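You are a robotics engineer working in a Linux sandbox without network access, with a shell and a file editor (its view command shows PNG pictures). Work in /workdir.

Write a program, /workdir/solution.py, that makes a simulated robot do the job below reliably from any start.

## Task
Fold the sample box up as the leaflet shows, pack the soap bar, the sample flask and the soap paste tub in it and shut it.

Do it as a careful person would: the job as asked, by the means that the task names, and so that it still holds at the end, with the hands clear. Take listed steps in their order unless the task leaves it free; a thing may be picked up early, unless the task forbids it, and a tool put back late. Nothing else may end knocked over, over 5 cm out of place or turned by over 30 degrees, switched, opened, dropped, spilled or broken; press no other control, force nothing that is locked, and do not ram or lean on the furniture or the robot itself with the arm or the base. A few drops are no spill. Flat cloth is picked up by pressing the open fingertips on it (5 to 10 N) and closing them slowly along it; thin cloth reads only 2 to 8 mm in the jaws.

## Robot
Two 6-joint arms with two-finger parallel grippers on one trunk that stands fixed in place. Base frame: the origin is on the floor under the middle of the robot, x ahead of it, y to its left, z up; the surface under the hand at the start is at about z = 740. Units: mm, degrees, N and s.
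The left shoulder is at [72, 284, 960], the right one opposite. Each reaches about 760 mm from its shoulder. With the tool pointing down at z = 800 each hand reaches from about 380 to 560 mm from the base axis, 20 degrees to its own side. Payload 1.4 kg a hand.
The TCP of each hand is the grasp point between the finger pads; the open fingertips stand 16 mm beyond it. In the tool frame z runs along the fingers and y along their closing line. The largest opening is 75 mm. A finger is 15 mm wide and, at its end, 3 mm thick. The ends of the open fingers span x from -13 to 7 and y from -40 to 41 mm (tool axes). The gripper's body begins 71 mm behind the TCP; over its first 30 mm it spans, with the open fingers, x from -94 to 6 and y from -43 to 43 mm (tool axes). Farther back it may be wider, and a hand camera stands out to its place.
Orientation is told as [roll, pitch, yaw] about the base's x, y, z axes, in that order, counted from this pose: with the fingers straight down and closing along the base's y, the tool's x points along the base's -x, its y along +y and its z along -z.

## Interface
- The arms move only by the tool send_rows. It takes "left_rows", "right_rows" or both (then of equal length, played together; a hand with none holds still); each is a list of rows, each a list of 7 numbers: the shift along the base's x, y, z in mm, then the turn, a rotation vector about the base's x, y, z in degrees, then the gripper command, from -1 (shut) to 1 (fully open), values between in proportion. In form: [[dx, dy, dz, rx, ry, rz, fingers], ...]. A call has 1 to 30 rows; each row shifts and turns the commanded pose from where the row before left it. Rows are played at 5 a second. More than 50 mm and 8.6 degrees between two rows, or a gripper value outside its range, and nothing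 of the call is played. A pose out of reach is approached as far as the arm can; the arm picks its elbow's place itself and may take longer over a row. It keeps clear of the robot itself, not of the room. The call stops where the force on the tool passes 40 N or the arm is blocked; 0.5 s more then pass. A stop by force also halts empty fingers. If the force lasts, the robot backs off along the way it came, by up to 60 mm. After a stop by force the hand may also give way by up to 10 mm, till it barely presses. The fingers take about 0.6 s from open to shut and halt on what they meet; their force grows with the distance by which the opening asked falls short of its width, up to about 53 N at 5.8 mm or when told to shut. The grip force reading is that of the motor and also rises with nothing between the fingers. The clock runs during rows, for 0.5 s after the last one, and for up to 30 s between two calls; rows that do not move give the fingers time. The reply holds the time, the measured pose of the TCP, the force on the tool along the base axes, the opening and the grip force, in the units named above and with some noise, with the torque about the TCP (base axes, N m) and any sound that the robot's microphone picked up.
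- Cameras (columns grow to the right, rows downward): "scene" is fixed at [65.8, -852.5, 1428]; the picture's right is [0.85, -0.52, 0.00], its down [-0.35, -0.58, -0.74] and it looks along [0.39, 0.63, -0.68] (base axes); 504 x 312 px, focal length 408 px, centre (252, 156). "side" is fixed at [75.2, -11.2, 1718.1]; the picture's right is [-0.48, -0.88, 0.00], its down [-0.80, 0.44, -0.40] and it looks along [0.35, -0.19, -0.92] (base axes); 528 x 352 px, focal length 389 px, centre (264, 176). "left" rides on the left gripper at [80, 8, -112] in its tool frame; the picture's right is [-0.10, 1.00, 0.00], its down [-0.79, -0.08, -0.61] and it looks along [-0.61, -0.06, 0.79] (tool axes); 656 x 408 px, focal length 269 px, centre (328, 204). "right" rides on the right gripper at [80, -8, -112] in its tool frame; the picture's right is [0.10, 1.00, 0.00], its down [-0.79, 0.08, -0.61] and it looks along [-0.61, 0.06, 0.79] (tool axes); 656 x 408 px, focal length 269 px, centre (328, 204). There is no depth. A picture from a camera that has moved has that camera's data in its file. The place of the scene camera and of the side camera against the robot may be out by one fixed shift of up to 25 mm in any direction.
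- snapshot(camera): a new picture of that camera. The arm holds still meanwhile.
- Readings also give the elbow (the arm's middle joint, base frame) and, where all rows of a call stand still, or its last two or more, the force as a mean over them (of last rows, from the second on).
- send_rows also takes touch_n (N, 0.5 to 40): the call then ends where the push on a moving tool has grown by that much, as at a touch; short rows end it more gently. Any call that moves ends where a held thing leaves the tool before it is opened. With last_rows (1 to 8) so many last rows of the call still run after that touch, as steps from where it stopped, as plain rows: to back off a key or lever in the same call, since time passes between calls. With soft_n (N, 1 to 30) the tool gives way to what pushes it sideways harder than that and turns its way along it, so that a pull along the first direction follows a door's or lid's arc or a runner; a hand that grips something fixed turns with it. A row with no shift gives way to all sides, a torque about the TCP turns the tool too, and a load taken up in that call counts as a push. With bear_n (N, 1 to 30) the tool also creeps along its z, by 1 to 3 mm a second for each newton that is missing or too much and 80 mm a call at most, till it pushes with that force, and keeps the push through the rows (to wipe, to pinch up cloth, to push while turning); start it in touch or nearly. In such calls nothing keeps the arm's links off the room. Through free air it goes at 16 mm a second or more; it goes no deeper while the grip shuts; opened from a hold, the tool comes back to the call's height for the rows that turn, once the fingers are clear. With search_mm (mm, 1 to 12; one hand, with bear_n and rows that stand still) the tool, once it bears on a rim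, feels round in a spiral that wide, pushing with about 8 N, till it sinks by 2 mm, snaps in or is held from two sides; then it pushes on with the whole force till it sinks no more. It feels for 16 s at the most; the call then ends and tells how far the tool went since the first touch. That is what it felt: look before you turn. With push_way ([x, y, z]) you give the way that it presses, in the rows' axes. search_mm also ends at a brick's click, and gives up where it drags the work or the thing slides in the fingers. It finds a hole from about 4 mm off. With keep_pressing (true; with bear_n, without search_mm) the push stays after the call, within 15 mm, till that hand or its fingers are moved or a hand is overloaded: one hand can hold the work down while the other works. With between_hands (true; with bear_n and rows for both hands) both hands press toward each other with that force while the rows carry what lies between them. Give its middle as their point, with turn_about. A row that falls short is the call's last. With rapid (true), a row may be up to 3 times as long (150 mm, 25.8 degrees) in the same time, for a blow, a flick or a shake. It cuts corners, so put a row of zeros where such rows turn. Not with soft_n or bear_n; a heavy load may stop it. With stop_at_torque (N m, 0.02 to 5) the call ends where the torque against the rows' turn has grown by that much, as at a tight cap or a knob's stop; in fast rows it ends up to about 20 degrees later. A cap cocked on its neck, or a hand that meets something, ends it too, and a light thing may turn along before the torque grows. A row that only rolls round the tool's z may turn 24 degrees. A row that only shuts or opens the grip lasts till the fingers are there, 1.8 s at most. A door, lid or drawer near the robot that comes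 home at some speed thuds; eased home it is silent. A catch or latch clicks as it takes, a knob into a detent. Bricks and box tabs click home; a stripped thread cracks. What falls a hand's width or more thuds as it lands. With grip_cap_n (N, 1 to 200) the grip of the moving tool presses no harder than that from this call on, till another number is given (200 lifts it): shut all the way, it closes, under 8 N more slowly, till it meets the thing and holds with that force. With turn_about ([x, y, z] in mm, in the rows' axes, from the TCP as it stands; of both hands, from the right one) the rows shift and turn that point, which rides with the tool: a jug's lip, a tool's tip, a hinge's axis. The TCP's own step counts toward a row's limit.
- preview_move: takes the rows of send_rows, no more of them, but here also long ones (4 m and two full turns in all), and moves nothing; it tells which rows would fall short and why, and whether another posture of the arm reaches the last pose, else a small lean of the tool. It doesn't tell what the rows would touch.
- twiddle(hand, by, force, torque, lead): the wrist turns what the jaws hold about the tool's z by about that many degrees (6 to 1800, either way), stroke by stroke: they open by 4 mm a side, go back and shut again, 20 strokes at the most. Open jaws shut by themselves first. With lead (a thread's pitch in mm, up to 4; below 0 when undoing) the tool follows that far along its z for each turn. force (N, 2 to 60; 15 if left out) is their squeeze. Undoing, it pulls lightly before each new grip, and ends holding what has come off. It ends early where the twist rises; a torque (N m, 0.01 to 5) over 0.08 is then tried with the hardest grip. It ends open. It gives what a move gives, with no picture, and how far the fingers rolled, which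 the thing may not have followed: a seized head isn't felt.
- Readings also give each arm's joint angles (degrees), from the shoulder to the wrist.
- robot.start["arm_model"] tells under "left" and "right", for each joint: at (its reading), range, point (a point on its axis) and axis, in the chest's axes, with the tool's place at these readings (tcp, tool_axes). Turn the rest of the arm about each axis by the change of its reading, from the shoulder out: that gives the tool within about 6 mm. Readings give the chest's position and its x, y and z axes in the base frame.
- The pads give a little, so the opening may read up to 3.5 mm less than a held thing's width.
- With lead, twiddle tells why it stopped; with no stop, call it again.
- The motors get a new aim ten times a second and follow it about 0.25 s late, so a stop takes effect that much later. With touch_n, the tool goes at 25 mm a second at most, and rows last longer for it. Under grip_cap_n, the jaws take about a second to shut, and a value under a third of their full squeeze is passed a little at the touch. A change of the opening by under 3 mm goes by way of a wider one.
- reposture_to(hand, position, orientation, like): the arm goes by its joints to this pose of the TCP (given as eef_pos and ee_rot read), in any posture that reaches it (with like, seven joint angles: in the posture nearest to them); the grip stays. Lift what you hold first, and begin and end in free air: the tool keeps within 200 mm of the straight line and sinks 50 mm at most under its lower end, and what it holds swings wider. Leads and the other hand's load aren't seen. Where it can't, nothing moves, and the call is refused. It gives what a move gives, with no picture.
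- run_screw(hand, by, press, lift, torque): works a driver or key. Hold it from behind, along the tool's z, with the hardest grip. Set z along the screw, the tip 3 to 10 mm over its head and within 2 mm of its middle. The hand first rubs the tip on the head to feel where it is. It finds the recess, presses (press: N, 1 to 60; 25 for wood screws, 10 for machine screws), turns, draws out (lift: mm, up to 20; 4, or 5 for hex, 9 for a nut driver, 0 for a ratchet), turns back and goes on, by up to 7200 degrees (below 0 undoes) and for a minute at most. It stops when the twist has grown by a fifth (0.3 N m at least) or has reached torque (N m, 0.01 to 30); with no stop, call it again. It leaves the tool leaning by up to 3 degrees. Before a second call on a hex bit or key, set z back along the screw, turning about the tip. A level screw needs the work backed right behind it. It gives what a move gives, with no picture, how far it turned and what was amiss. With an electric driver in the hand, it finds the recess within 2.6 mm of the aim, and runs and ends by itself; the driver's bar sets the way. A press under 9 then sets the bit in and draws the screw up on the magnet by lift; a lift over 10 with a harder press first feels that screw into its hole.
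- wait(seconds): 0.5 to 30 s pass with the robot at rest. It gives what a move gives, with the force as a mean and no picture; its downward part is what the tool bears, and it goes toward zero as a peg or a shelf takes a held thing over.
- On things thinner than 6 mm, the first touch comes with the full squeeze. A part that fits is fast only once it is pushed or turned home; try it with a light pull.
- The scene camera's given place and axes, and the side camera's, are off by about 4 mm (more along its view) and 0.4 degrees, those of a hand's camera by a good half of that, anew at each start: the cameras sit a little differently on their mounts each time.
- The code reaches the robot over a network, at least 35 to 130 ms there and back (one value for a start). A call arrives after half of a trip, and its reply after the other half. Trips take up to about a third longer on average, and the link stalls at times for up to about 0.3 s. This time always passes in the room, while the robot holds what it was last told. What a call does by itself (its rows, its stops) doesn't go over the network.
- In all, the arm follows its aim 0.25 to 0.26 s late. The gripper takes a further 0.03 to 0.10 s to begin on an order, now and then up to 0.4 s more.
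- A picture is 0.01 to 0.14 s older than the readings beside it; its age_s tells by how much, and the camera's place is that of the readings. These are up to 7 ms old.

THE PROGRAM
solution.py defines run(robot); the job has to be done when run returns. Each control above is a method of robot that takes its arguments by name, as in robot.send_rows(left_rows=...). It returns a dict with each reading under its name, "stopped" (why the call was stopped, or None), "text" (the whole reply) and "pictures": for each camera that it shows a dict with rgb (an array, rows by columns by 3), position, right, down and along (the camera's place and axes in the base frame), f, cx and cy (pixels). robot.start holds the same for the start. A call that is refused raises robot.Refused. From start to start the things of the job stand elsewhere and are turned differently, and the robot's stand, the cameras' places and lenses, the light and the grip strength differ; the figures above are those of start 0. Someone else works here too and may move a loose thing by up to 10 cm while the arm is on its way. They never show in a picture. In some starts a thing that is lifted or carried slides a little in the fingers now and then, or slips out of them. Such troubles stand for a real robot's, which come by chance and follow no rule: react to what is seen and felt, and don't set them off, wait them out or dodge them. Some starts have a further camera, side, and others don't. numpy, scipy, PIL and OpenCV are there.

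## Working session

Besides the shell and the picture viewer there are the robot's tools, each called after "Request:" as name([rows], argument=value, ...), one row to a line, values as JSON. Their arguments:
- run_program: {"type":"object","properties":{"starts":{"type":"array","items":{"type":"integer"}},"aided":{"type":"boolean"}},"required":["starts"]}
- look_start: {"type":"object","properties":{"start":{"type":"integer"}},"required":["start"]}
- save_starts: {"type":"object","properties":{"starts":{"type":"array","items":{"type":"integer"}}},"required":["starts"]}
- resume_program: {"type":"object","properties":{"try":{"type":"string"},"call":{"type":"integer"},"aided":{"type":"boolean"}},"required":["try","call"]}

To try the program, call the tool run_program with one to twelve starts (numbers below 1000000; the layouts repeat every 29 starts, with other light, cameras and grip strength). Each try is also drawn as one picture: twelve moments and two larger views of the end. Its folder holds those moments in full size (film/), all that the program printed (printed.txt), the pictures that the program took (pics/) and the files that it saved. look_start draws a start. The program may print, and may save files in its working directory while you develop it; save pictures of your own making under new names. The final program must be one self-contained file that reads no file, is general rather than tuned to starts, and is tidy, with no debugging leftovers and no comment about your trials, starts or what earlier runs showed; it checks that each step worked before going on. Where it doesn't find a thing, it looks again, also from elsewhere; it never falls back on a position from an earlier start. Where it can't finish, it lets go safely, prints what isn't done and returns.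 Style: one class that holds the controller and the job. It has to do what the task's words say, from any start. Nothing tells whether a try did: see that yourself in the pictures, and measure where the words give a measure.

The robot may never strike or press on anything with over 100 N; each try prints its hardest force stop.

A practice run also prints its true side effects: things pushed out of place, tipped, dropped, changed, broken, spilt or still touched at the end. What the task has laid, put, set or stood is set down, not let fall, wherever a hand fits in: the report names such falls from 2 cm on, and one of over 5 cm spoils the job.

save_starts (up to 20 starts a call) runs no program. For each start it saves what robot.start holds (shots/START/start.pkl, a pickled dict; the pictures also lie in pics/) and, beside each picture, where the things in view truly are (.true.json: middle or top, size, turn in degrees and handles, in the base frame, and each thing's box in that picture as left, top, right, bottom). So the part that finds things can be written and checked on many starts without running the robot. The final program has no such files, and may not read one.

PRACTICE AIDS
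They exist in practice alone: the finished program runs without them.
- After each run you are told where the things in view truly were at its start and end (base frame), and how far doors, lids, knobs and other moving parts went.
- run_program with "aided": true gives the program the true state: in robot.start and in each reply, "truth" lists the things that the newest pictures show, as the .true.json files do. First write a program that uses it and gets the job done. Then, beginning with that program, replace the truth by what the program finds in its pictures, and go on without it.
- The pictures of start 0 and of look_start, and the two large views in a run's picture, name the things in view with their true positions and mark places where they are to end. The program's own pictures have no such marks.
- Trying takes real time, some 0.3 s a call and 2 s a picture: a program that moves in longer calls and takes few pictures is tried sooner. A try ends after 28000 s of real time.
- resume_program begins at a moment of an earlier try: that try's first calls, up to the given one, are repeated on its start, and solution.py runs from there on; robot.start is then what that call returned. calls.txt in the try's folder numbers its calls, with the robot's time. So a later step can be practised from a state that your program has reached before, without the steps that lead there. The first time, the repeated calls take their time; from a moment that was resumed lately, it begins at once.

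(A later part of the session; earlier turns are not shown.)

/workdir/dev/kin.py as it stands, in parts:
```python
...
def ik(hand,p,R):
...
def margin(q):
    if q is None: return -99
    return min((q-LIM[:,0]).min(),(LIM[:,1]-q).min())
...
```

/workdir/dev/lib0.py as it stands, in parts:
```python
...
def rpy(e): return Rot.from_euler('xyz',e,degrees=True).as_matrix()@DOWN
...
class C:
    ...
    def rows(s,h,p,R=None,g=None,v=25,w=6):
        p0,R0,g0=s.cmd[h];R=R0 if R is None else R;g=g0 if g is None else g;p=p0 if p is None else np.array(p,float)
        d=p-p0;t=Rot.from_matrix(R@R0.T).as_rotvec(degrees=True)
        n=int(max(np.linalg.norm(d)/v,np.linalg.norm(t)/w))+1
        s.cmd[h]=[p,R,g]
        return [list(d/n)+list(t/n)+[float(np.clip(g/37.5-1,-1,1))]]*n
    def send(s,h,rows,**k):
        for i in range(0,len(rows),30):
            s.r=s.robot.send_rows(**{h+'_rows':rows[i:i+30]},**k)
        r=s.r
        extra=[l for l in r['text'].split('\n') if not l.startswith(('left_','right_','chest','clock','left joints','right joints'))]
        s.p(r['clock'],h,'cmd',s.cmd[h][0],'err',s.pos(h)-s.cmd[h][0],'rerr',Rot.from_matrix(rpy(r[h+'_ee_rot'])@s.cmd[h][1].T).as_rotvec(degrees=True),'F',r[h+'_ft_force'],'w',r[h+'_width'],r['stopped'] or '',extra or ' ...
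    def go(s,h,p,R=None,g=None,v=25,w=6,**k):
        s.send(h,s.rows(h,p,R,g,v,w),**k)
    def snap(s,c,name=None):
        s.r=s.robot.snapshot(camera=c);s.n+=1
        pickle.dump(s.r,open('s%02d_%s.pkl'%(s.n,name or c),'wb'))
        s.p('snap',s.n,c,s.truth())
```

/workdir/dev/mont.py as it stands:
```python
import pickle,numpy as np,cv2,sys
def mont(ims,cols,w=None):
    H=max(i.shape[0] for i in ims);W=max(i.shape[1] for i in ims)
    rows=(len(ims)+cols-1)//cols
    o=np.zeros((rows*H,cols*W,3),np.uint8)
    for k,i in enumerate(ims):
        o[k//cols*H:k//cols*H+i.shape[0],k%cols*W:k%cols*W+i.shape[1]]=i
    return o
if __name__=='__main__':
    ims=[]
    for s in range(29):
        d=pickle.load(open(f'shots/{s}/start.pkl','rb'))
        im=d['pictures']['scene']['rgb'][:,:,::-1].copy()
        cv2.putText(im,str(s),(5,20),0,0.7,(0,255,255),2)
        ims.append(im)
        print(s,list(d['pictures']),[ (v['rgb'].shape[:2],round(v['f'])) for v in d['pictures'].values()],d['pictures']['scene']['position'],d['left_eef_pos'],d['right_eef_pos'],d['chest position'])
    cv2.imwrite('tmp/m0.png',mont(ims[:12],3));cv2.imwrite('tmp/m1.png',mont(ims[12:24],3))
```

Request:
run_program(starts=[0], aided=true)

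```text
start 0: the program ran to its end; ended at 42 s after 31 calls; force stops 0; side effects: none; picture: runs/005_start0/film.png
truly, at the start (base frame, mm): sample box middle [324.0, -168.0, 741.0], turned -4.0 degrees; soap bar middle [595.0, -374.0, 751.0], turned 70.0 degrees; sample box inside top [324.0, -166.0, 743.0], turned -4.0 degrees; sample flask middle [267.0, -493.0, 750.0], turned -70.0 degrees; soap paste tub middle [512.0, -540.0, 750.0], turned 143.0 degrees; sample box inner wall middle [314.0, -329.0, 741.0], turned to 0.0 degrees (shut 90.0, open 0.0); sample box wall top middle [316.0, -302.0, 741.0], turned to -0.0 degrees (shut 90.0, open 0.0); sample box left back ear middle [215.0, -55.0, 741.0], turned to 0.0 degrees (shut 90.0, open 0.0); sample box front wall middle [317.0, -274.0, 741.0], turned to -0.0 degrees (shut 90.0, open 0.0); sample box back wall middle [331.0, -62.0, 741.0], turned to -0.0 degrees (shut 90.0, open 0.0); sample box left lid wing middle [232.0, 49.0, 741.0], turned to 0.0 degrees (shut 90.0, open 0.0); sample box lid middle [338.0, 39.0, 741.0], turned to 0.0 degrees (shut 90.0, open 0.0); sample box right front ear middle [433.0, -282.0, 741.0], turned to -0.0 degrees (shut 90.0, open 0.0); sample box left front ear middle [202.0, -267.0, 741.0], turned to -0.0 degrees (shut 90.0, open 0.0); sample box left side middle [208.0, -160.0, 741.0], turned to 0.0 degrees (shut 90.0, open 0.0); sample box lid flap middle [344.0, 135.0, 741.0], turned to 0.0 degrees (shut 90.0, open 0.0)
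truly, at the end (base frame, mm): sample box middle [324.0, -168.0, 741.0], turned -4.0 degrees; soap bar middle [595.0, -374.0, 751.0], turned 70.0 degrees; sample box inside top [324.0, -166.0, 743.0], turned -4.0 degrees; sample flask middle [267.0, -493.0, 750.0], turned -70.0 degrees; soap paste tub middle [512.0, -540.0, 750.0], turned 143.0 degrees; sample box back wall middle [331.0, -62.0, 741.0], turned to -0.0 degrees (shut 90.0, open 0.0); sample box lid middle [338.0, 39.0, 741.0], turned to 0.0 degrees (shut 90.0, open 0.0); sample box right lid wing middle [443.0, 35.0, 741.0], turned to 0.0 degrees (shut 90.0, open 0.0); sample box right back ear middle [447.0, -70.0, 741.0], turned to 0.0 degrees (shut 90.0, open 0.0); sample box lid flap middle [344.0, 135.0, 741.0], turned to 0.0 degrees (shut 90.0, open 0.0); sample box left lid wing middle [232.0, 49.0, 741.0], turned to 0.0 degrees (shut 90.0, open 0.0); sample box left back ear middle [215.0, -55.0, 741.0], turned to 0.0 degrees (shut 90.0, open 0.0); sample box right side middle [440.0, -175.0, 741.0], turned to 0.0 degrees (shut 90.0, open 0.0); sample box left side middle [208.0, -160.0, 741.0], turned to 0.0 degrees (shut 90.0, open 0.0); sample box front wall middle [317.0, -274.0, 741.0], turned to -0.0 degrees (shut 90.0, open 0.0); box folding leaflet middle [635.0, -84.0, 873.0], turned -90.0 degrees
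truly, parts that move: sample box inner wall turns from 90 (shut) to 0 (open) degrees: 0 at the start, 0 to 0 on the way, 0 at the end; sample box wall top turns from 90 (shut) to 0 (open) degrees: -0 at the start, -0 to -0 on the way, -0 at the end; sample box left back ear turns from 90 (shut) to 0 (open) degrees: 0 at the start, 0 to 0 on the way, 0 at the end; sample box front wall turns from 90 (shut) to 0 (open) degrees: -0 at the start, -0 to -0 on the way, -0 at the end; sample box back wall turns from 90 (shut) to 0 (open) degrees: -0 at the start, -0 to -0 on the way, -0 at the end; sample box left lid wing turns from 90 (shut) to 0 (open) degrees: 0 at the start, 0 to 0 on the way, 0 at the end; sample box lid turns from 90 (shut) to 0 (open) degrees: 0 at the start, 0 to 0 on the way, 0 at the end; sample box right front ear turns from 90 (shut) to 0 (open) degrees: -0 at the start, -0 to -0 on the way, -0 at the end
41.4656457901001
```

```bash
cd /workdir; python3 -c "import mujoco; print(mujoco.__version__)"; ls runs/005_start0; cat runs/005_start0/log.txt; python3 - <<'E'
import cv2,glob,sys,pickle
sys.path.insert(0,'dev')
from mont import mont
fs=sorted(glob.glob('runs/005_start0/pics/*.png'))[4:]
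cv2.imwrite('tmp/m.png',mont([cv2.rotate(cv2.imread(f),cv2.ROTATE_180) for f in fs],3))
E
```

```text
3.10.0
calls.txt
film
film.png
log.txt
pics
printed.txt
s01_right.pkl
s02_right.pkl
s03_right.pkl
s04_right.pkl
s05_left.pkl
s06_left.pkl
s07_left.pkl
s08_left.pkl
s09_left.pkl
s10_left.pkl
s11_left.pkl
s12_scene.pkl
solution.py
3.4 left cmd [350. 300. 980.] err [-5.7 -2.  -0.2] rerr [0.2 0.4 1.4] F [-4.4, -0.5, -2.6] w 75.0   box [324.0, -168.0, 741.0] -4.0 t0
5.4 right cmd [ 330. -270.  830.] err [-8.9 -5.6  3.1] rerr [-0.5  1.2  0.9] F [-3.9, -0.8, 0.4] w 75.1   box [324.0, -168.0, 741.0] -4.0 t0
snap 1 right box [324.0, -168.0, 741.0] -4.0 t0
7.3 right cmd [ 330. -130.  830.] err [ 3.6 -3.2  1.1] rerr [ 0.2 -1.9  1.3] F [-4.6, -2.1, 0.6] w 75.1   box [324.0, -168.0, 741.0] -4.0 t0
snap 2 right box [324.0, -168.0, 741.0] -4.0 t0
9.2 right cmd [300.   0. 830.] err [ 3.9 -1.9  3.8] rerr [ 0.8 -2.   1.1] F [-5.0, -4.4, 0.5] w 75.1   box [324.0, -168.0, 741.0] -4.0 t0
snap 3 right box [324.0, -168.0, 741.0] -4.0 t0
12.4 right cmd [ 400. -270.  830.] err [-11.    2.5  -7.7] rerr [ 0.1  2.9 -1.2] F [0.3, -0.5, -1.0] w 75.1   box [324.0, -168.0, 741.0] -4.0 t0
snap 4 right box [324.0, -168.0, 741.0] -4.0 t0
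13.9 right cmd [ 400. -330.  900.] err [ -1.5   3.8 -11.8] rerr [ 0.5  0.9 -1. ] F [0.1, 0.0, -2.1] w 75.1   box [324.0, -168.0, 741.0] -4.0 t0
16.7 left cmd [360.  80. 840.] err [-4.5  8.2  3.9] rerr [ 0.9 -0.1 -1.2] F [-4.7, 3.0, -0.6] w 75.0   box [324.0, -168.0, 741.0] -4.0 t0
snap 5 left box [324.0, -168.0, 741.0] -4.0 t0
17.8 left cmd [400.  60. 820.] err [3.3 0.4 2.8] rerr [-0.3 -2.2 -0.5] F [-6.1, 3.2, -0.8] w 75.0   box [324.0, -168.0, 741.0] -4.0 t0
snap 6 left box [324.0, -168.0, 741.0] -4.0 t0
22.3 left cmd [350. 130. 900.] err [ 6.   2.  -5.4] rerr [1.8 0.8 2. ] F [2.0, -0.9, -0.8] w 75.0   box [324.0, -168.0, 741.0] -4.0 t0
25.5 right cmd [350. -20. 850.] err [0.7 0.1 4.1] rerr [ 1.3 -0.6  0.9] F [-3.9, -3.9, -0.6] w 0.0   box [324.0, -168.0, 741.0] -4.0 t0
26.3 right cmd [350. -20. 850.] err [-0.8 -0.3  4.3] rerr [ 1.  -0.2  0.3] F [-4.5, -4.1, -0.9] w 0.0   box [324.0, -168.0, 741.0] -4.0 t0
snap 7 left box [324.0, -168.0, 741.0] -4.0 t0
28.7 right cmd [350. -20. 850.] err [-0.1 -1.2  4.7] rerr [ 1.1 -0.5 -2.2] F [-3.9, -3.6, -0.3] w 0.0   box [324.0, -168.0, 741.0] -4.0 t0
29.5 right cmd [350. -20. 850.] err [ 0.5 -1.5  4.7] rerr [ 1.1 -0.5 -0.9] F [-4.2, -3.9, -0.7] w 0.0   box [324.0, -168.0, 741.0] -4.0 t0
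snap 8 left box [324.0, -168.0, 741.0] -4.0 t0
31.8 right cmd [350. -20. 850.] err [-1.2 -2.4 -3.4] rerr [-0.5  1.  -2.3] F [3.0, 2.8, -0.5] w 0.0   box [324.0, -168.0, 741.0] -4.0 t0
32.6 right cmd [350. -20. 850.] err [-0.4 -2.7 -3.4] rerr [-0.5  1.  -1.1] F [2.9, 3.1, 0.2] w 0.0   box [324.0, -168.0, 741.0] -4.0 t0
snap 9 left box [324.0, -168.0, 741.0] -4.0 t0
34.3 right cmd [350. -20. 850.] err [-0.3 -3.4 -3.5] rerr [-0.6  1.1 -1.3] F [0.0, -0.2, -0.8] w 74.7   box [324.0, -168.0, 741.0] -4.0 t0
35.1 right cmd [350. -20. 850.] err [-0.3 -3.4 -3.5] rerr [-0.6  1.1 -1.3] F [0.3, -0.9, -0.5] w 74.7   box [324.0, -168.0, 741.0] -4.0 t0
snap 10 left box [324.0, -168.0, 741.0] -4.0 t0
41.2 right cmd [350. -20. 850.] err [-4.9  0.  -7.6] rerr [-0.7  1.7  1.2] F [2.9, 2.7, -0.3] w 74.7   box [324.0, -168.0, 741.0] -4.0 t0
42.0 right cmd [350. -20. 850.] err [-4.7  0.  -7.5] rerr [-0.7  1.7  1. ] F [2.8, 2.7, -0.4] w 74.7   box [324.0, -168.0, 741.0] -4.0 t0
snap 11 left box [324.0, -168.0, 741.0] -4.0 t0
snap 12 scene box [324.0, -168.0, 741.0] -4.0 t0
```

View /workdir/tmp/m.png

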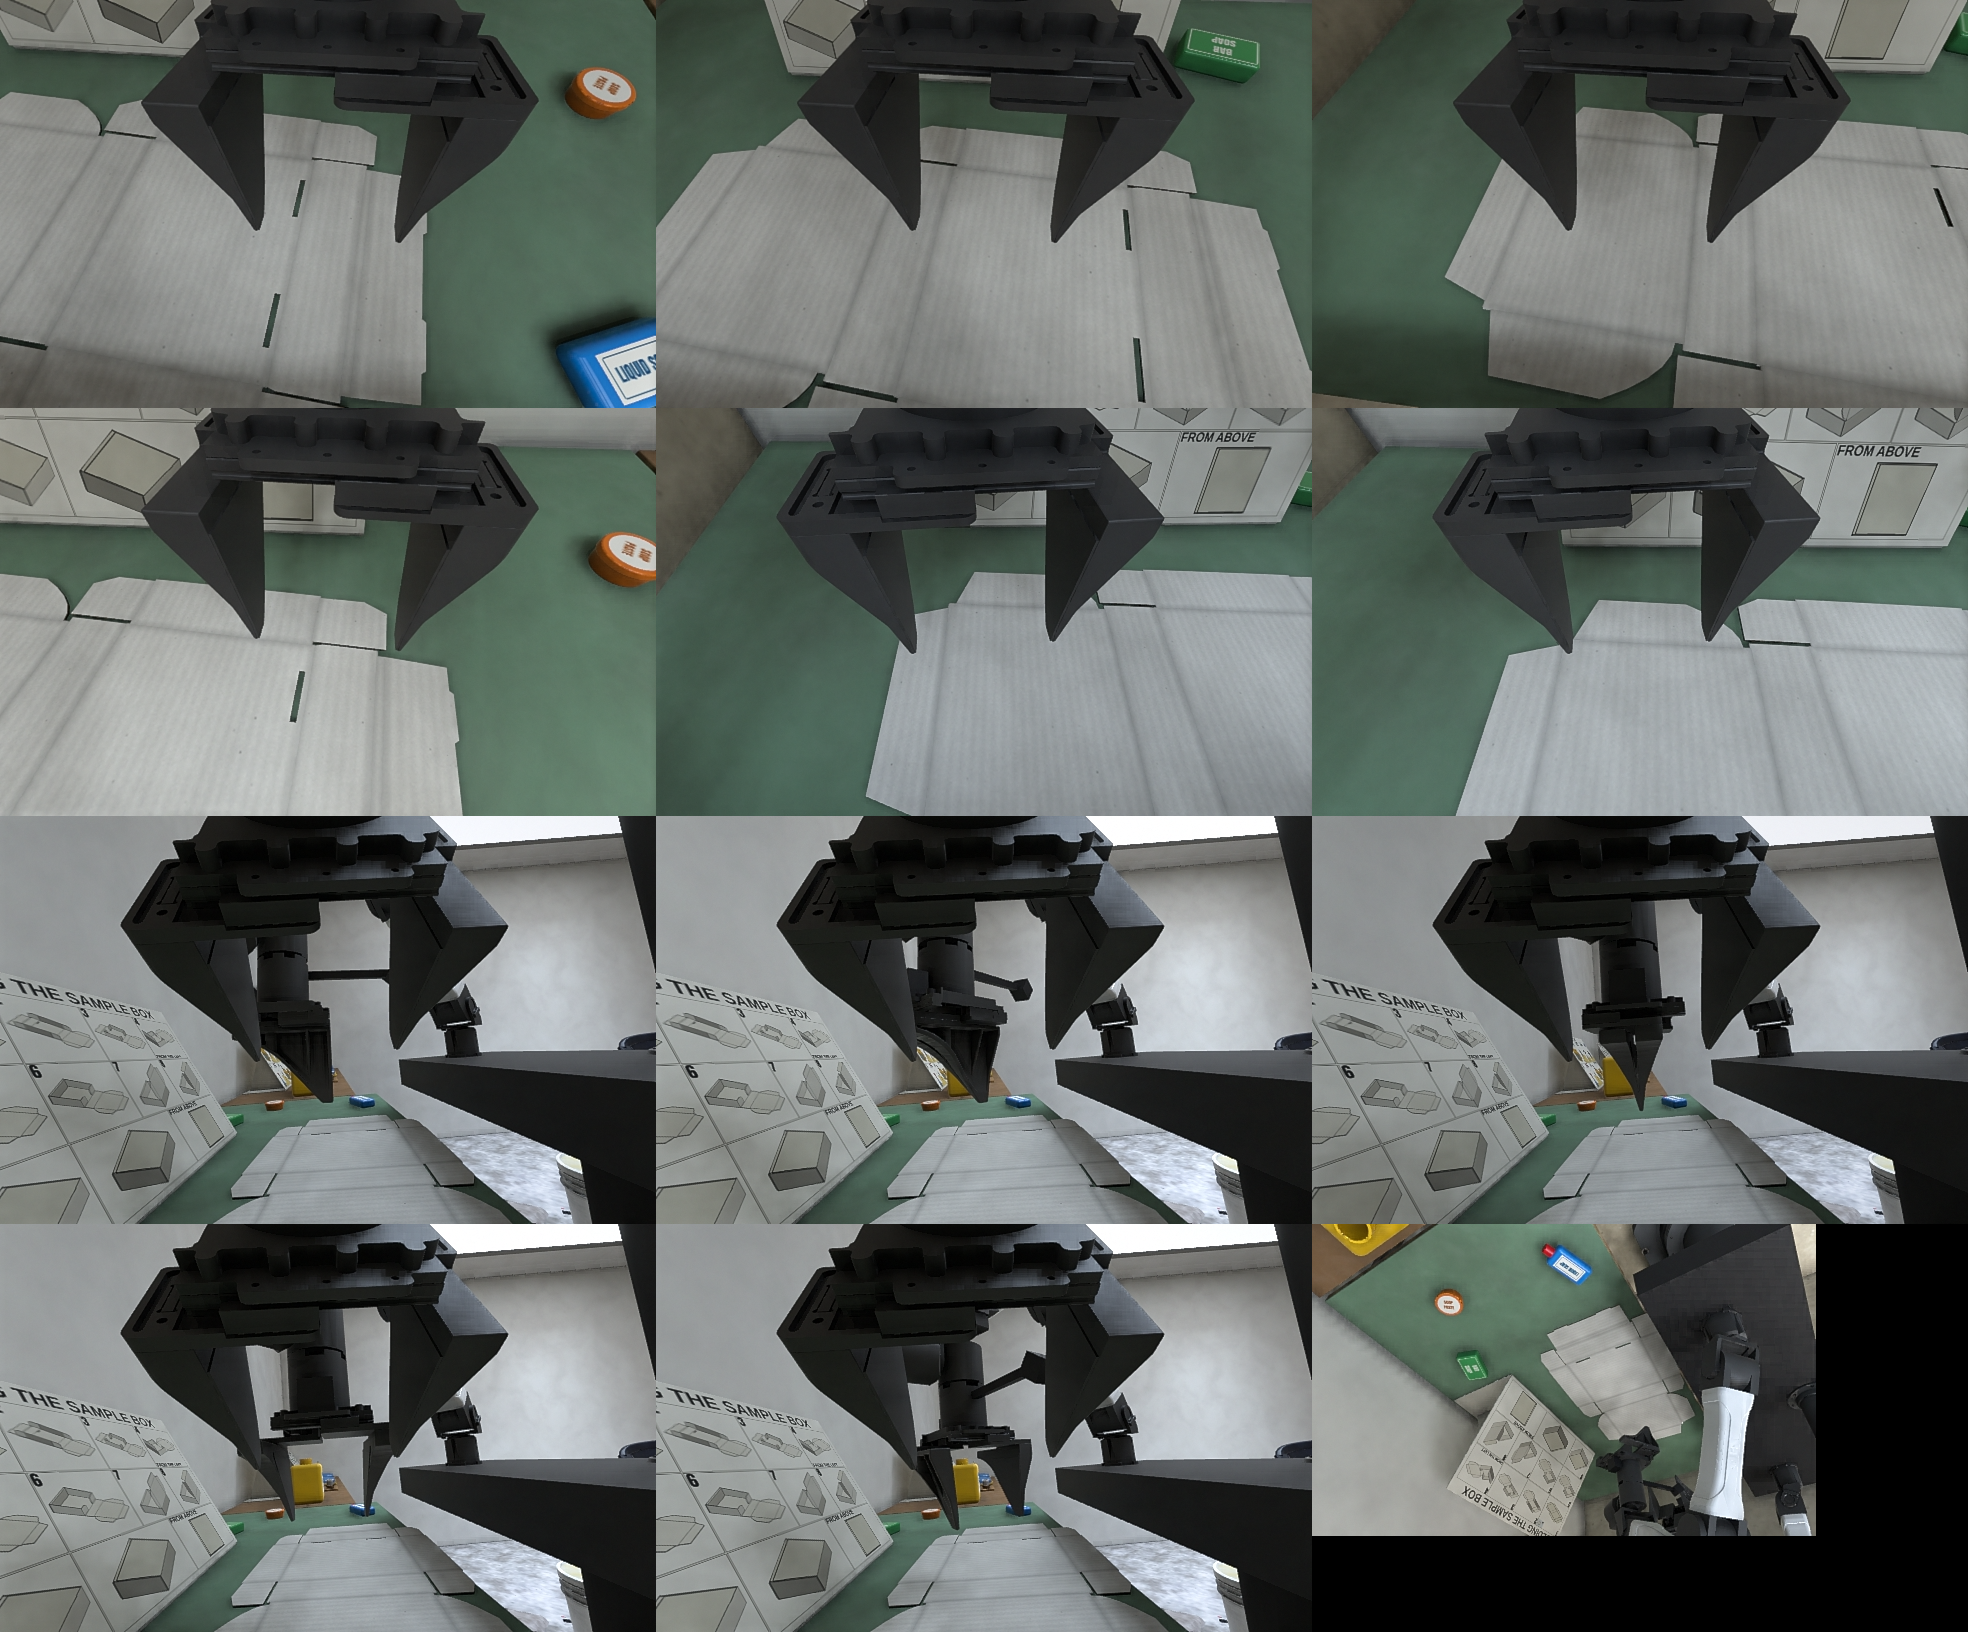

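```bash
cd /workdir; cat > dev/geo0.py <<'E'
import json,glob,numpy as np,collections,pickle
np.set_printoptions(precision=2,suppress=True)
D=[]
for s in range(29):
    T={}
    for f in glob.glob(f'/workdir/shots/{s}/pics/*.true.json'):
        for t in json.load(open(f))['things']: T[t['name']]=t
    P={}
    for n,t in T.items():
        if n.startswith('sample box'):
            for k in ('centre','pivot','top','handles'):
                if k in t: 
                    p=np.array(t[k]).ravel();P[n[11:],k]=complex(p[0],p[1])
    D.append([P,P['','centre'],np.radians(T['sample box']['yaw']),T])
for it in range(5):
    A=collections.defaultdict(list)
    for P,c,y,_ in D:
        for k,p in P.items(): A[k].append((p-c)*np.exp(-1j*y))
    M={k:np.mean(v) for k,v in A.items()}
    a=np.angle(M['lid flap','pivot']-M['inner wall','pivot'])-np.pi/2
    M={k:(v-M['','centre'])*np.exp(-1j*a) for k,v in M.items()}
    for d in D:
        p=np.array(list(d[0].values()));m=np.array([M[k] for k in d[0]])
        d[2]=np.angle(((p-p.mean())*np.conj(m-m.mean())).sum());d[1]=p.mean()-m.mean()*np.exp(1j*d[2])
if __name__=='__main__':
  for k in sorted(M): print(k,np.round(M[k],2),len(A[k]))
  pickle.dump([(d[1].real,d[1].imag,np.degrees(d[2]),d[3]) for d in D],open('dev/true.pkl','wb'))
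E
python3 dev/geo0.py; python3 - <<'E'
import cv2,glob,sys,pickle,numpy as np
sys.path.insert(0,'dev')
from mont import mont
x,y,a,_=pickle.load(open('dev/true.pkl','rb'))[0];a=np.radians(a)
ims=[]
for f in ['s01_right','s03_right']:
    p=list(pickle.load(open(f'runs/005_start0/{f}.pkl','rb'))['pictures'].values())[0]
    v,u=np.meshgrid(np.arange(-200,340,1/2.5),np.arange(-150,150,1/2.5))
    P=np.stack([x+u*np.cos(a)-v*np.sin(a),y+u*np.sin(a)+v*np.cos(a),0*u+743],-1)-p['position']
    d=P@p['along']
    ims.append(cv2.remap(p['rgb'][:,:,::-1],(P@p['right']/d*p['f']+p['cx']).astype('f'),(P@p['down']/d*p['f']+p['cy']).astype('f'),cv2.INTER_CUBIC))
cv2.imwrite('tmp/m.png',mont(ims,1))
E
```

```text
('', 'centre') 0j 29
('back wall', 'centre') (-0.19+106.16j) 29
('back wall', 'pivot') (-0.03+81.56j) 29
('front wall', 'centre') (-0.02-106.29j) 29
('front wall', 'pivot') (0.12-81.55j) 29
('inner wall', 'centre') (-0.04-161.64j) 18
('inner wall', 'handles') (0.09-177.76j) 18
('inner wall', 'pivot') (0.08-137.38j) 18
('inside', 'top') (-0.02+1.69j) 29
('left back ear', 'centre') (-116+105.62j) 27
('left back ear', 'handles') (-106.2+126.58j) 27
('left back ear', 'pivot') (-116.76+78.01j) 27
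('left front ear', 'centre') (-115.84-107.53j) 28
('left front ear', 'handles') (-106.08-130.25j) 28
('left front ear', 'pivot') (-116.75-78.44j) 28
('left lid wing', 'centre') (-106.01+210.32j) 16
('left lid wing', 'handles') (-120.05+221.66j) 16
('left lid wing', 'pivot') (-87.03+207.35j) 16
('left side', 'centre') (-116.21-0.15j) 29
('left side', 'pivot') (-91.59-0.08j) 29
('lid', 'centre') (-0.05+207.13j) 20
('lid', 'pivot') (-0.01+130.55j) 20
('lid flap', 'centre') (-0.16+303.61j) 6
('lid flap', 'handles') (-0.11+316.58j) 6
('lid flap', 'pivot') (0.08+283.4j) 6
('right back ear', 'centre') (116.08+105.65j) 26
('right back ear', 'handles') (111.55+126.66j) 26
('right back ear', 'pivot') (116.71+78.22j) 26
('right front ear', 'centre') (116.19-107.39j) 17
('right front ear', 'handles') (111.88-130.22j) 17
('right front ear', 'pivot') (116.82-78.19j) 17
('right lid wing', 'centre') (105.83+210.48j) 14
('right lid wing', 'handles') (120.04+221.56j) 14
('right lid wing', 'pivot') (86.96+207.31j) 14
('right side', 'centre') (116.16+0.03j) 26
('right side', 'pivot') (91.49-0.03j) 26
('wall top', 'centre') (0.1-134.27j) 24
('wall top', 'pivot') (0.07-130.67j) 24
```

View /workdir/tmp/m.png

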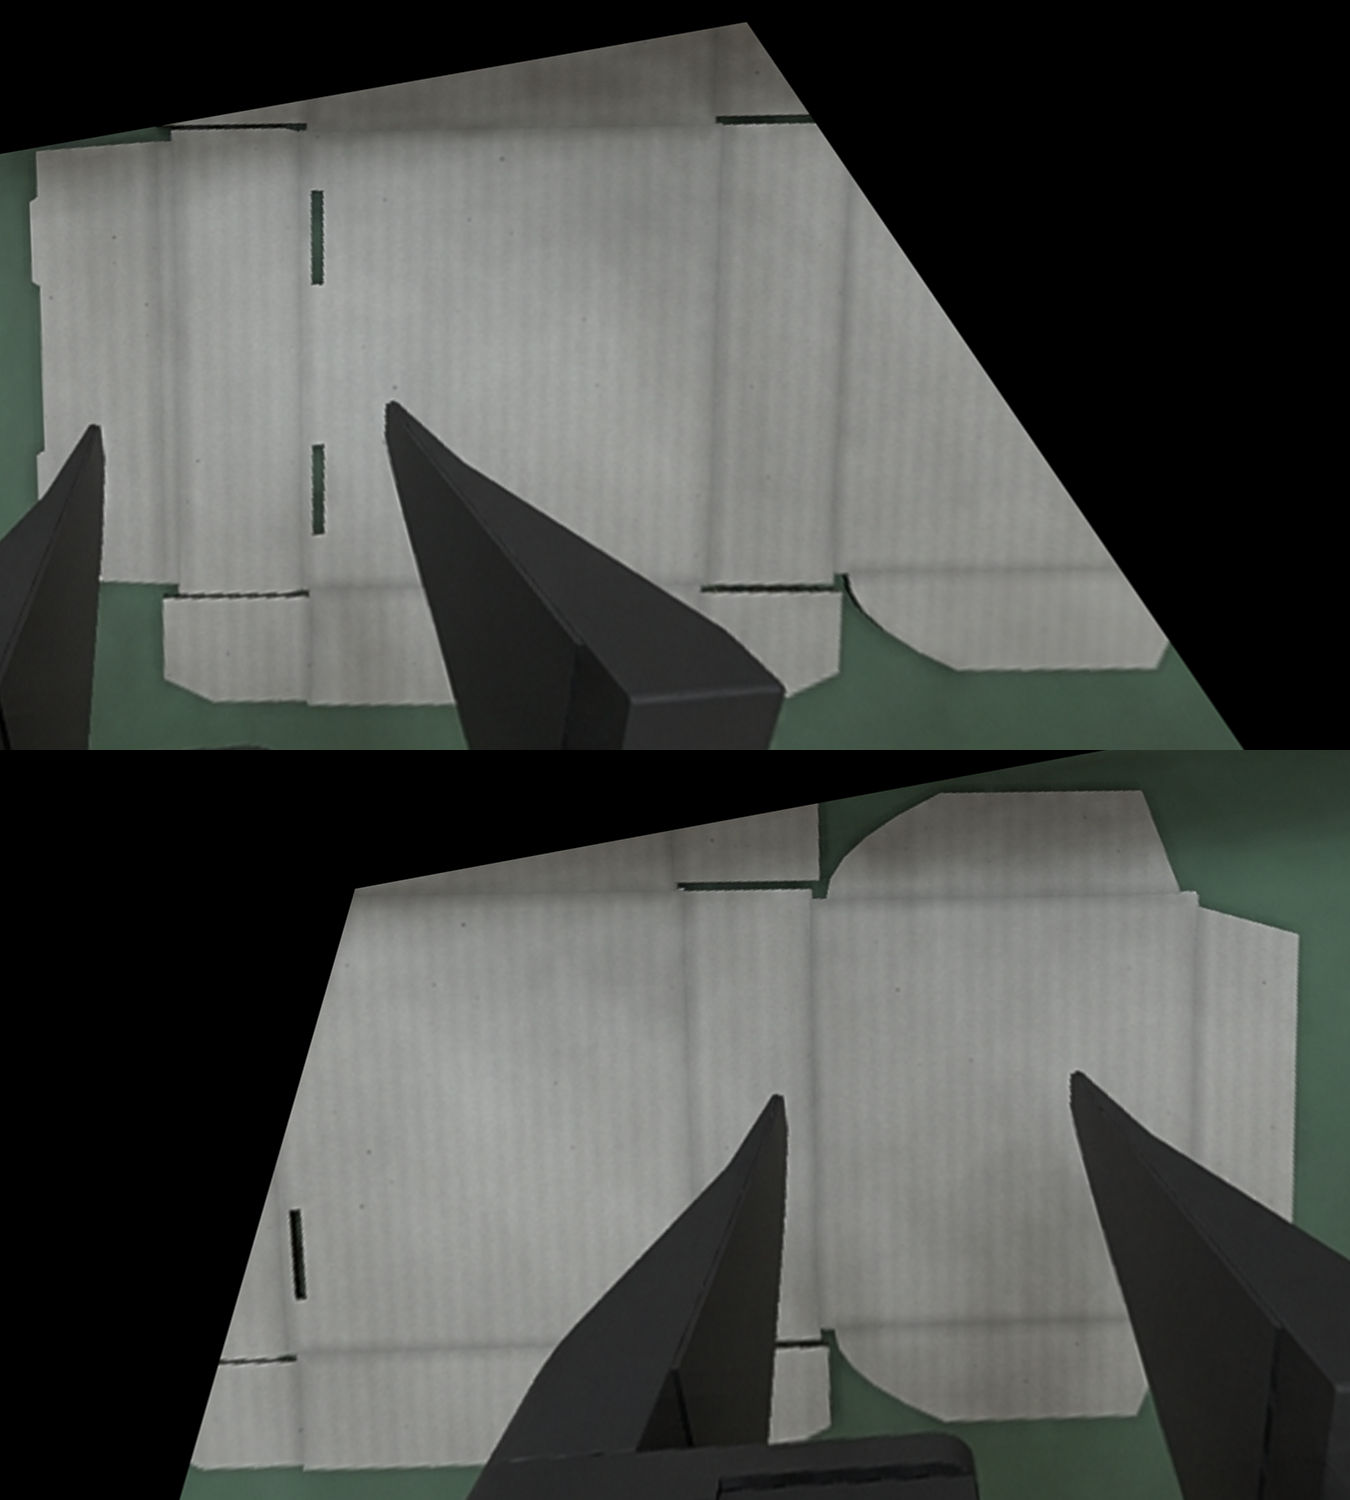

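```bash
cd /workdir; sed -n '5,27p' dev/kin.py > /tmp/ik.txt; cat /tmp/ik.txt | tail -4; cat > dev/e2.py <<'E'
def run(robot):
    c=C(robot);rng=np.random.default_rng(1)
    b=[t for t in c.r['truth'] if t['name']=='sample box'][0]
    B=np.array(b['centre']);a=np.radians(b['yaw']);B=B+40*np.array([-np.sin(a),np.cos(a),0])
    D=[]
    home={'left':[300,330,980],'right':[300,-380,980]}
    for h in home: c.go(h,home[h],rpy([0,0,0]))
    for h in home:
        s=1 if h=='left' else -1
        az=np.degrees(np.arctan2(B[1]-300*s,B[0]-60))
        k=0
        while k<22:
            p=B+rng.uniform([-70,-90,70],[70,90,200]);R=rpy([rng.uniform(-25,25),rng.uniform(-25,15),az+rng.uniform(-70,70)])
            if margin(ik(h,p,R))<8 or ik(h,p,R)[2]<35: continue
            k+=1
            c.go(h,p,R);D.append((h,c.cmd[h],c.r,0))
            c.send(h,c.rows(h,None)*2);D.append((h,c.cmd[h],c.r,1))
            c.snap(h)
            if k%4==0:
                d=rng.normal(size=3);d*=3/np.linalg.norm(d)
                for j in list(range(1,7))+list(range(5,-1,-1)):
                    c.go(h,p+d*j);D.append((h,c.cmd[h],c.r,2))
        c.go(h,home[h],rpy([0,0,0]))
    pickle.dump(D,open('D.pkl','wb'))
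E
python3 - <<'E'
s=open('dev/kin.py').read()
s=s[s.index('LIM='):s.index("if __name__")]
open('dev/lib0.py','a').write(s)
E
cat dev/lib0.py dev/e2.py > solution.py
```

```text
    return np.degrees([-s*yaw,q2,q4,q5,np.pi/2+s*psi,-s*roll])
def margin(q):
    if q is None: return -99
    return min((q-LIM[:,0]).min(),(LIM[:,1]-q).min())
```

Request:
run_program(starts=[7,5], aided=true)

```text
start 7: the program ran to its end; ended at 259 s after 256 calls; force stops 0; side effects: none; picture: runs/006_start7/film.png
truly, at the start (base frame, mm): sample box middle [360.0, 25.0, 741.0], turned 54.0 degrees; soap bar middle [569.0, -195.0, 751.0], turned 43.0 degrees; sample box inside top [359.0, 26.0, 743.0], turned 54.0 degrees; sample flask middle [681.0, -124.0, 750.0], turned -165.0 degrees; soap paste tub middle [586.0, -77.0, 750.0], turned 100.0 degrees; sample box back wall middle [274.0, 87.0, 741.0], turned to -0.0 degrees (shut 90.0, open 0.0); sample box lid middle [192.0, 146.0, 741.0], turned to 0.0 degrees (shut 90.0, open 0.0); sample box left front ear middle [379.0, -132.0, 741.0], turned to -0.0 degrees (shut 90.0, open 0.0); sample box left back ear middle [206.0, -7.0, 741.0], turned to 0.0 degrees (shut 90.0, open 0.0); sample box right back ear middle [343.0, 181.0, 741.0], turned to 0.0 degrees (shut 90.0, open 0.0); sample box left lid wing middle [128.0, 63.0, 741.0], turned to 0.0 degrees (shut 90.0, open 0.0); sample box right lid wing middle [252.0, 234.0, 741.0], turned to 0.0 degrees (shut 90.0, open 0.0); sample box left side middle [292.0, -69.0, 741.0], turned to 0.0 degrees (shut 90.0, open 0.0); sample box right side middle [428.0, 119.0, 741.0], turned to 0.0 degrees (shut 90.0, open 0.0); sample box lid flap middle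 [114.0, 203.0, 741.0], turned to 0.0 degrees (shut 90.0, open 0.0); sample box front wall middle [446.0, -38.0, 741.0], turned to -0.0 degrees (shut 90.0, open 0.0)
truly, at the end (base frame, mm): sample box middle [360.0, 25.0, 741.0], turned 54.0 degrees; soap bar middle [569.0, -195.0, 751.0], turned 43.0 degrees; sample box inside top [359.0, 26.0, 743.0], turned 54.0 degrees; sample flask middle [681.0, -124.0, 750.0], turned -165.0 degrees; soap paste tub middle [586.0, -77.0, 750.0], turned 100.0 degrees; sample box right lid wing middle [252.0, 234.0, 741.0], turned to 0.0 degrees (shut 90.0, open 0.0); box folding leaflet middle [533.0, 297.0, 873.0], turned -44.0 degrees; sample box right back ear middle [343.0, 181.0, 741.0], turned to 0.0 degrees (shut 90.0, open 0.0); sample box lid middle [192.0, 146.0, 741.0], turned to 0.0 degrees (shut 90.0, open 0.0); sample box lid flap middle [114.0, 203.0, 741.0], turned to 0.0 degrees (shut 90.0, open 0.0); sample box back wall middle [274.0, 87.0, 741.0], turned to -0.0 degrees (shut 90.0, open 0.0); sample box right side middle [428.0, 119.0, 741.0], turned to 0.0 degrees (shut 90.0, open 0.0); sample box left front ear middle [379.0, -132.0, 741.0], turned to -0.0 degrees (shut 90.0, open 0.0); sample box left side middle [292.0, -69.0, 741.0], turned to 0.0 degrees (shut 90.0, open 0.0); sample box left lid wing middle [128.0, 63.0, 741.0], turned to 0.0 degrees (shut 90.0, open 0.0); sample box right front ear middle [515.0, 55.0, 741.0], turned to -0.0 degrees (shut 90.0, open 0.0)
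truly, parts that move: sample box back wall turns from 90 (shut) to 0 (open) degrees: -0 at the start, -0 to -0 on the way, -0 at the end; sample box lid turns from 90 (shut) to 0 (open) degrees: 0 at the start, 0 to 0 on the way, 0 at the end; sample box left front ear turns from 90 (shut) to 0 (open) degrees: -0 at the start, -0 to -0 on the way, -0 at the end; sample box left back ear turns from 90 (shut) to 0 (open) degrees: 0 at the start, 0 to 0 on the way, 0 at the end; sample box right back ear turns from 90 (shut) to 0 (open) degrees: 0 at the start, 0 to 0 on the way, 0 at the end; sample box left lid wing turns from 90 (shut) to 0 (open) degrees: 0 at the start, 0 to 0 on the way, 0 at the end; sample box right lid wing turns from 90 (shut) to 0 (open) degrees: 0 at the start, 0 to 0 on the way, 0 at the end; sample box left side turns from 90 (shut) to 0 (open) degrees: 0 at the start, 0 to 0 on the way, 0 at the end

start 5: the program ran to its end; ended at 257 s after 256 calls; force stops 0; side effects: none; picture: runs/006_start5/film.png
truly, at the start (base frame, mm): sample box middle [457.0, -90.0, 741.0], turned 2.0 degrees; soap bar middle [541.0, -378.0, 751.0], turned -41.0 degrees; sample box inside top [457.0, -88.0, 743.0], turned 2.0 degrees; sample flask middle [384.0, -492.0, 750.0], turned 165.0 degrees; soap paste tub middle [654.0, -486.0, 750.0], turned -129.0 degrees; sample box left back ear middle [337.0, 11.0, 741.0], turned to 0.0 degrees (shut 90.0, open 0.0); sample box left side middle [341.0, -95.0, 741.0], turned to 0.0 degrees (shut 90.0, open 0.0); sample box left lid wing middle [343.0, 116.0, 741.0], turned to 0.0 degrees (shut 90.0, open 0.0); sample box left front ear middle [345.0, -202.0, 741.0], turned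 to -0.0 degrees (shut 90.0, open 0.0); sample box back wall middle [453.0, 16.0, 741.0], turned to -0.0 degrees (shut 90.0, open 0.0); sample box lid middle [449.0, 117.0, 741.0], turned to 0.0 degrees (shut 90.0, open 0.0); sample box inner wall middle [463.0, -252.0, 741.0], turned to 0.0 degrees (shut 90.0, open 0.0); sample box wall top middle [462.0, -224.0, 741.0], turned to -0.0 degrees (shut 90.0, open 0.0); sample box front wall middle [461.0, -196.0, 741.0], turned to -0.0 degrees (shut 90.0, open 0.0); sample box lid flap middle [445.0, 213.0, 741.0], turned to 0.0 degrees (shut 90.0, open 0.0); sample box right back ear middle [569.0, 20.0, 741.0], turned to 0.0 degrees (shut 90.0, open 0.0)
truly, at the end (base frame, mm): sample box middle [457.0, -90.0, 741.0], turned 2.0 degrees; soap bar middle [541.0, -378.0, 751.0], turned -41.0 degrees; sample box inside top [457.0, -88.0, 743.0], turned 2.0 degrees; sample flask middle [384.0, -492.0, 750.0], turned 165.0 degrees; soap paste tub middle [654.0, -486.0, 750.0], turned -129.0 degrees; sample box left front ear middle [345.0, -202.0, 741.0], turned to -0.0 degrees (shut 90.0, open 0.0); sample box lid flap middle [445.0, 213.0, 741.0], turned to 0.0 degrees (shut 90.0, open 0.0); sample box inner wall middle [463.0, -252.0, 741.0], turned to 0.0 degrees (shut 90.0, open 0.0); sample box wall top middle [462.0, -224.0, 741.0], turned to -0.0 degrees (shut 90.0, open 0.0); sample box left lid wing middle [343.0, 116.0, 741.0], turned to 0.0 degrees (shut 90.0, open 0.0); sample box front wall middle [461.0, -196.0, 741.0], turned to -0.0 degrees (shut 90.0, open 0.0); sample box lid middle [449.0, 117.0, 741.0], turned to 0.0 degrees (shut 90.0, open 0.0); sample box left side middle [341.0, -95.0, 741.0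], turned to 0.0 degrees (shut 90.0, open 0.0); sample box left back ear middle [337.0, 11.0, 741.0], turned to 0.0 degrees (shut 90.0, open 0.0); sample box right lid wing middle [554.0, 124.0, 741.0], turned to 0.0 degrees (shut 90.0, open 0.0); sample box right front ear middle [577.0, -193.0, 741.0], turned to -0.0 degrees (shut 90.0, open 0.0)
truly, parts that move: sample box left back ear turns from 90 (shut) to 0 (open) degrees: 0 at the start, 0 to 0 on the way, 0 at the end; sample box left side turns from 90 (shut) to 0 (open) degrees: 0 at the start, 0 to 0 on the way, 0 at the end; sample box left lid wing turns from 90 (shut) to 0 (open) degrees: 0 at the start, 0 to 0 on the way, 0 at the end; sample box left front ear turns from 90 (shut) to 0 (open) degrees: -0 at the start, -0 to -0 on the way, -0 at the end; sample box back wall turns from 90 (shut) to 0 (open) degrees: -0 at the start, -0 to -0 on the way, -0 at the end; sample box lid turns from 90 (shut) to 0 (open) degrees: 0 at the start, 0 to 0 on the way, 0 at the end; sample box inner wall turns from 90 (shut) to 0 (open) degrees: 0 at the start, 0 to 0 on the way, 0 at the end; sample box wall top turns from 90 (shut) to 0 (open) degrees: -0 at the start, -0 to -0 on the way, -0 at the end
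```

```bash
cd /workdir; cat > dev/a1.py <<'E'
import sys;sys.path.insert(0,'dev')
from lib0 import *
np.set_printoptions(precision=2,suppress=True,linewidth=200,sign=' ',floatmode='fixed')
D=pickle.load(open('runs/006_start7/D.pkl','rb'))
prev=None
for h,c,r,k in D[:44]:
    qc=ik(h,c[0],c[1]);q=np.delete(r[h+'_joint angles'],2)
    if prev is not None: print(k,'dq',qc-prev,'err',q-qc,r[h+'_ft_force'])
    prev=qc
E
python3 dev/a1.py
```

```text
1 dq [ 0.00  0.00  0.00  0.00  0.00  0.00] err [-0.64 -0.41 -0.62  0.42 -1.03  0.60] [-0.6, 0.9, 1.6]
0 dq [ -6.67  -5.89  -1.22   5.56 -28.58  -8.15] err [ 0.23  1.38  1.40 -1.34  1.95  0.75] [-1.4, -0.5, -2.9]
1 dq [ 0.00  0.00  0.00  0.00  0.00  0.00] err [ 0.23  1.38  1.10 -0.84  0.55  0.35] [-0.1, -1.5, -2.5]
0 dq [  9.51   5.79 -20.94  20.79  10.25  88.71] err [-0.68 -1.01  0.84 -1.23 -0.80 -2.56] [-2.7, 3.6, -0.5]
1 dq [ 0.00  0.00  0.00  0.00  0.00  0.00] err [-0.58 -0.91  0.84 -0.53 -0.60 -0.96] [-1.7, 3.7, -1.3]
0 dq [-15.96   2.57   3.36 -13.90   6.19 -19.98] err [ 0.47 -1.18 -0.62  1.26 -0.69  1.62] [0.7, -0.1, 2.0]
1 dq [ 0.00  0.00  0.00  0.00  0.00  0.00] err [ 0.47 -1.08 -0.62  0.66 -0.59  0.92] [-1.3, 0.2, 1.1]
2 dq [-0.35 -0.20  0.61 -0.46 -0.12 -0.33] err [ 0.62 -0.88 -0.93  0.92 -0.47  0.85] [-0.4, -0.7, 2.1]
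2 dq [-0.35 -0.19  0.60 -0.46 -0.12 -0.33] err [ 0.68 -0.79 -0.93  1.08 -0.35  0.88] [-0.6, -1.7, 0.9]
2 dq [-0.36 -0.19  0.60 -0.45 -0.12 -0.34] err [ 0.43 -0.60 -0.73  1.03 -0.32  0.72] [0.4, -0.8, 2.3]
2 dq [-0.36 -0.18  0.59 -0.45 -0.12 -0.34] err [ 0.39 -0.42 -0.62  0.98 -0.20  0.66] [1.3, -3.0, 1.2]
2 dq [-0.36 -0.18  0.58 -0.45 -0.13 -0.34] err [ 0.35 -0.24 -0.50  1.04 -0.07  0.60] [1.0, -1.3, 0.7]
2 dq [-0.36 -0.17  0.58 -0.45 -0.13 -0.34] err [ 0.32 -0.17 -0.48  0.98  0.05  0.65] [0.9, -1.1, 1.4]
2 dq [ 0.36  0.17 -0.58  0.45  0.13  0.34] err [ 0.05 -0.24  0.10  0.44 -0.07  0.30] [-0.5, -0.7, 0.5]
2 dq [ 0.36  0.18 -0.58  0.45  0.13  0.34] err [-0.21 -0.42  0.68 -0.02 -0.20 -0.04] [-0.5, -0.4, 0.0]
2 dq [ 0.36  0.18 -0.59  0.45  0.12  0.34] err [-0.37 -0.60  1.27 -0.47 -0.32 -0.28] [-3.0, 1.6, -0.5]
2 dq [ 0.36  0.19 -0.60  0.45  0.12  0.34] err [-0.62 -0.79  1.27 -0.82 -0.35 -0.62] [-2.0, 2.2, -1.0]
2 dq [ 0.35  0.19 -0.60  0.46  0.12  0.33] err [-0.58 -0.88  1.07 -0.88 -0.47 -0.95] [-1.0, 2.9, -0.3]
2 dq [ 0.35  0.20 -0.61  0.46  0.12  0.33] err [-0.63 -1.08  1.08 -1.04 -0.59 -0.98] [-4.3, 2.2, -1.2]
0 dq [ -1.31  21.46 -41.76  44.93 -30.71 -71.26] err [-0.72 -1.53  1.35 -1.97  1.22  1.98] [-4.2, 2.3, -1.7]
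1 dq [ 0.00  0.00  0.00  0.00  0.00  0.00] err [-0.52 -1.53  1.25 -0.77  1.12  0.78] [-5.5, 2.9, -2.9]
0 dq [ 19.47 -29.69  40.84 -20.64  37.39  74.39] err [-0.49  0.95 -0.19 -0.73 -1.77 -2.51] [4.3, -1.9, 0.7]
1 dq [ 0.00  0.00  0.00  0.00  0.00  0.00] err [-0.49  0.95 -0.19 -0.73 -0.87 -0.81] [3.4, -2.7, 0.8]
0 dq [-16.41  24.03 -25.75   9.56 -33.47 -37.55] err [ 0.22 -1.48  1.66 -2.09  1.80  2.14] [-3.5, 2.6, -0.6]
1 dq [ 0.00  0.00  0.00  0.00  0.00  0.00] err [ 0.22 -1.38  1.46 -0.79  0.90  0.74] [-5.7, 0.6, -0.7]
0 dq [ 10.41 -13.36  16.77 -32.09  24.66  29.46] err [-0.79  1.38 -0.42  1.01 -1.56 -1.62] [5.0, -2.8, 0.7]
1 dq [ 0.00  0.00  0.00  0.00  0.00  0.00] err [-0.79  1.38 -0.42  0.71 -1.06 -1.22] [4.5, -3.3, 0.4]
2 dq [-0.17  0.41  0.01 -0.43 -0.08 -0.16] err [-0.61  0.98 -0.33  0.74 -0.99 -1.06] [3.6, -1.8, 0.4]
2 dq [-0.17  0.41  0.00 -0.43 -0.08 -0.16] err [-0.44  0.57 -0.13  0.66 -0.91 -0.91] [3.6, -2.5, 1.7]
2 dq [-0.17  0.41 -0.01 -0.42 -0.07 -0.15] err [-0.37  0.15 -0.12  0.79 -0.84 -0.75] [1.9, -1.7, 0.1]
2 dq [-0.17  0.42 -0.01 -0.42 -0.07 -0.15] err [-0.40 -0.26 -0.01  0.80 -0.86 -0.70] [0.2, -1.0, 1.3]
2 dq [-0.17  0.42 -0.02 -0.41 -0.07 -0.15] err [-0.33 -0.69  0.01  0.82 -0.79 -0.55] [0.6, -0.8, 0.6]
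2 dq [-0.17  0.43 -0.03 -0.41 -0.07 -0.15] err [-0.17 -1.01  0.14  0.73 -0.71 -0.40] [-0.6, 0.2, 0.4]
2 dq [ 0.17 -0.43  0.03  0.41  0.07  0.15] err [-0.23 -0.59  0.11  0.32 -0.79 -0.55] [1.2, -0.3, 0.9]
2 dq [ 0.17 -0.42  0.02  0.41  0.07  0.15] err [-0.30 -0.26 -0.01  0.00 -0.76 -0.60] [1.3, -1.9, 1.2]
2 dq [ 0.17 -0.42  0.01  0.42  0.07  0.15] err [-0.37  0.15 -0.02 -0.41 -0.84 -0.75] [1.3, -1.0, -0.2]
2 dq [ 0.17 -0.41  0.01  0.42  0.07  0.15] err [-0.44  0.57 -0.13 -0.74 -0.91 -0.91] [2.0, -0.3, -0.2]
2 dq [ 0.17 -0.41 -0.00  0.43  0.08  0.16] err [-0.61  0.98 -0.13 -0.96 -0.99 -1.06] [2.9, -1.6, 0.2]
2 dq [ 0.17 -0.41 -0.01  0.43  0.08  0.16] err [-0.79  1.38 -0.12 -0.89 -1.06 -1.12] [1.9, -0.9, -1.3]
0 dq [ 13.67 -11.64  14.99   8.40  20.65 -33.66] err [-0.75  0.92 -0.11 -0.89 -1.81  1.44] [1.4, -3.1, 0.2]
1 dq [ 0.00  0.00  0.00  0.00  0.00  0.00] err [-0.75  0.92 -0.11 -0.89 -1.11  0.54] [2.4, -3.8, -0.1]
0 dq [-28.61  18.80 -16.40  -3.85 -44.60  34.87] err [ 0.06 -1.17  1.09  1.36  1.19 -1.53] [-4.5, 1.4, 0.1]
1 dq [ 0.00  0.00  0.00  0.00  0.00  0.00] err [ 0.06 -1.17  1.09  0.76  0.89 -0.83] [-3.1, 1.6, -0.1]
```

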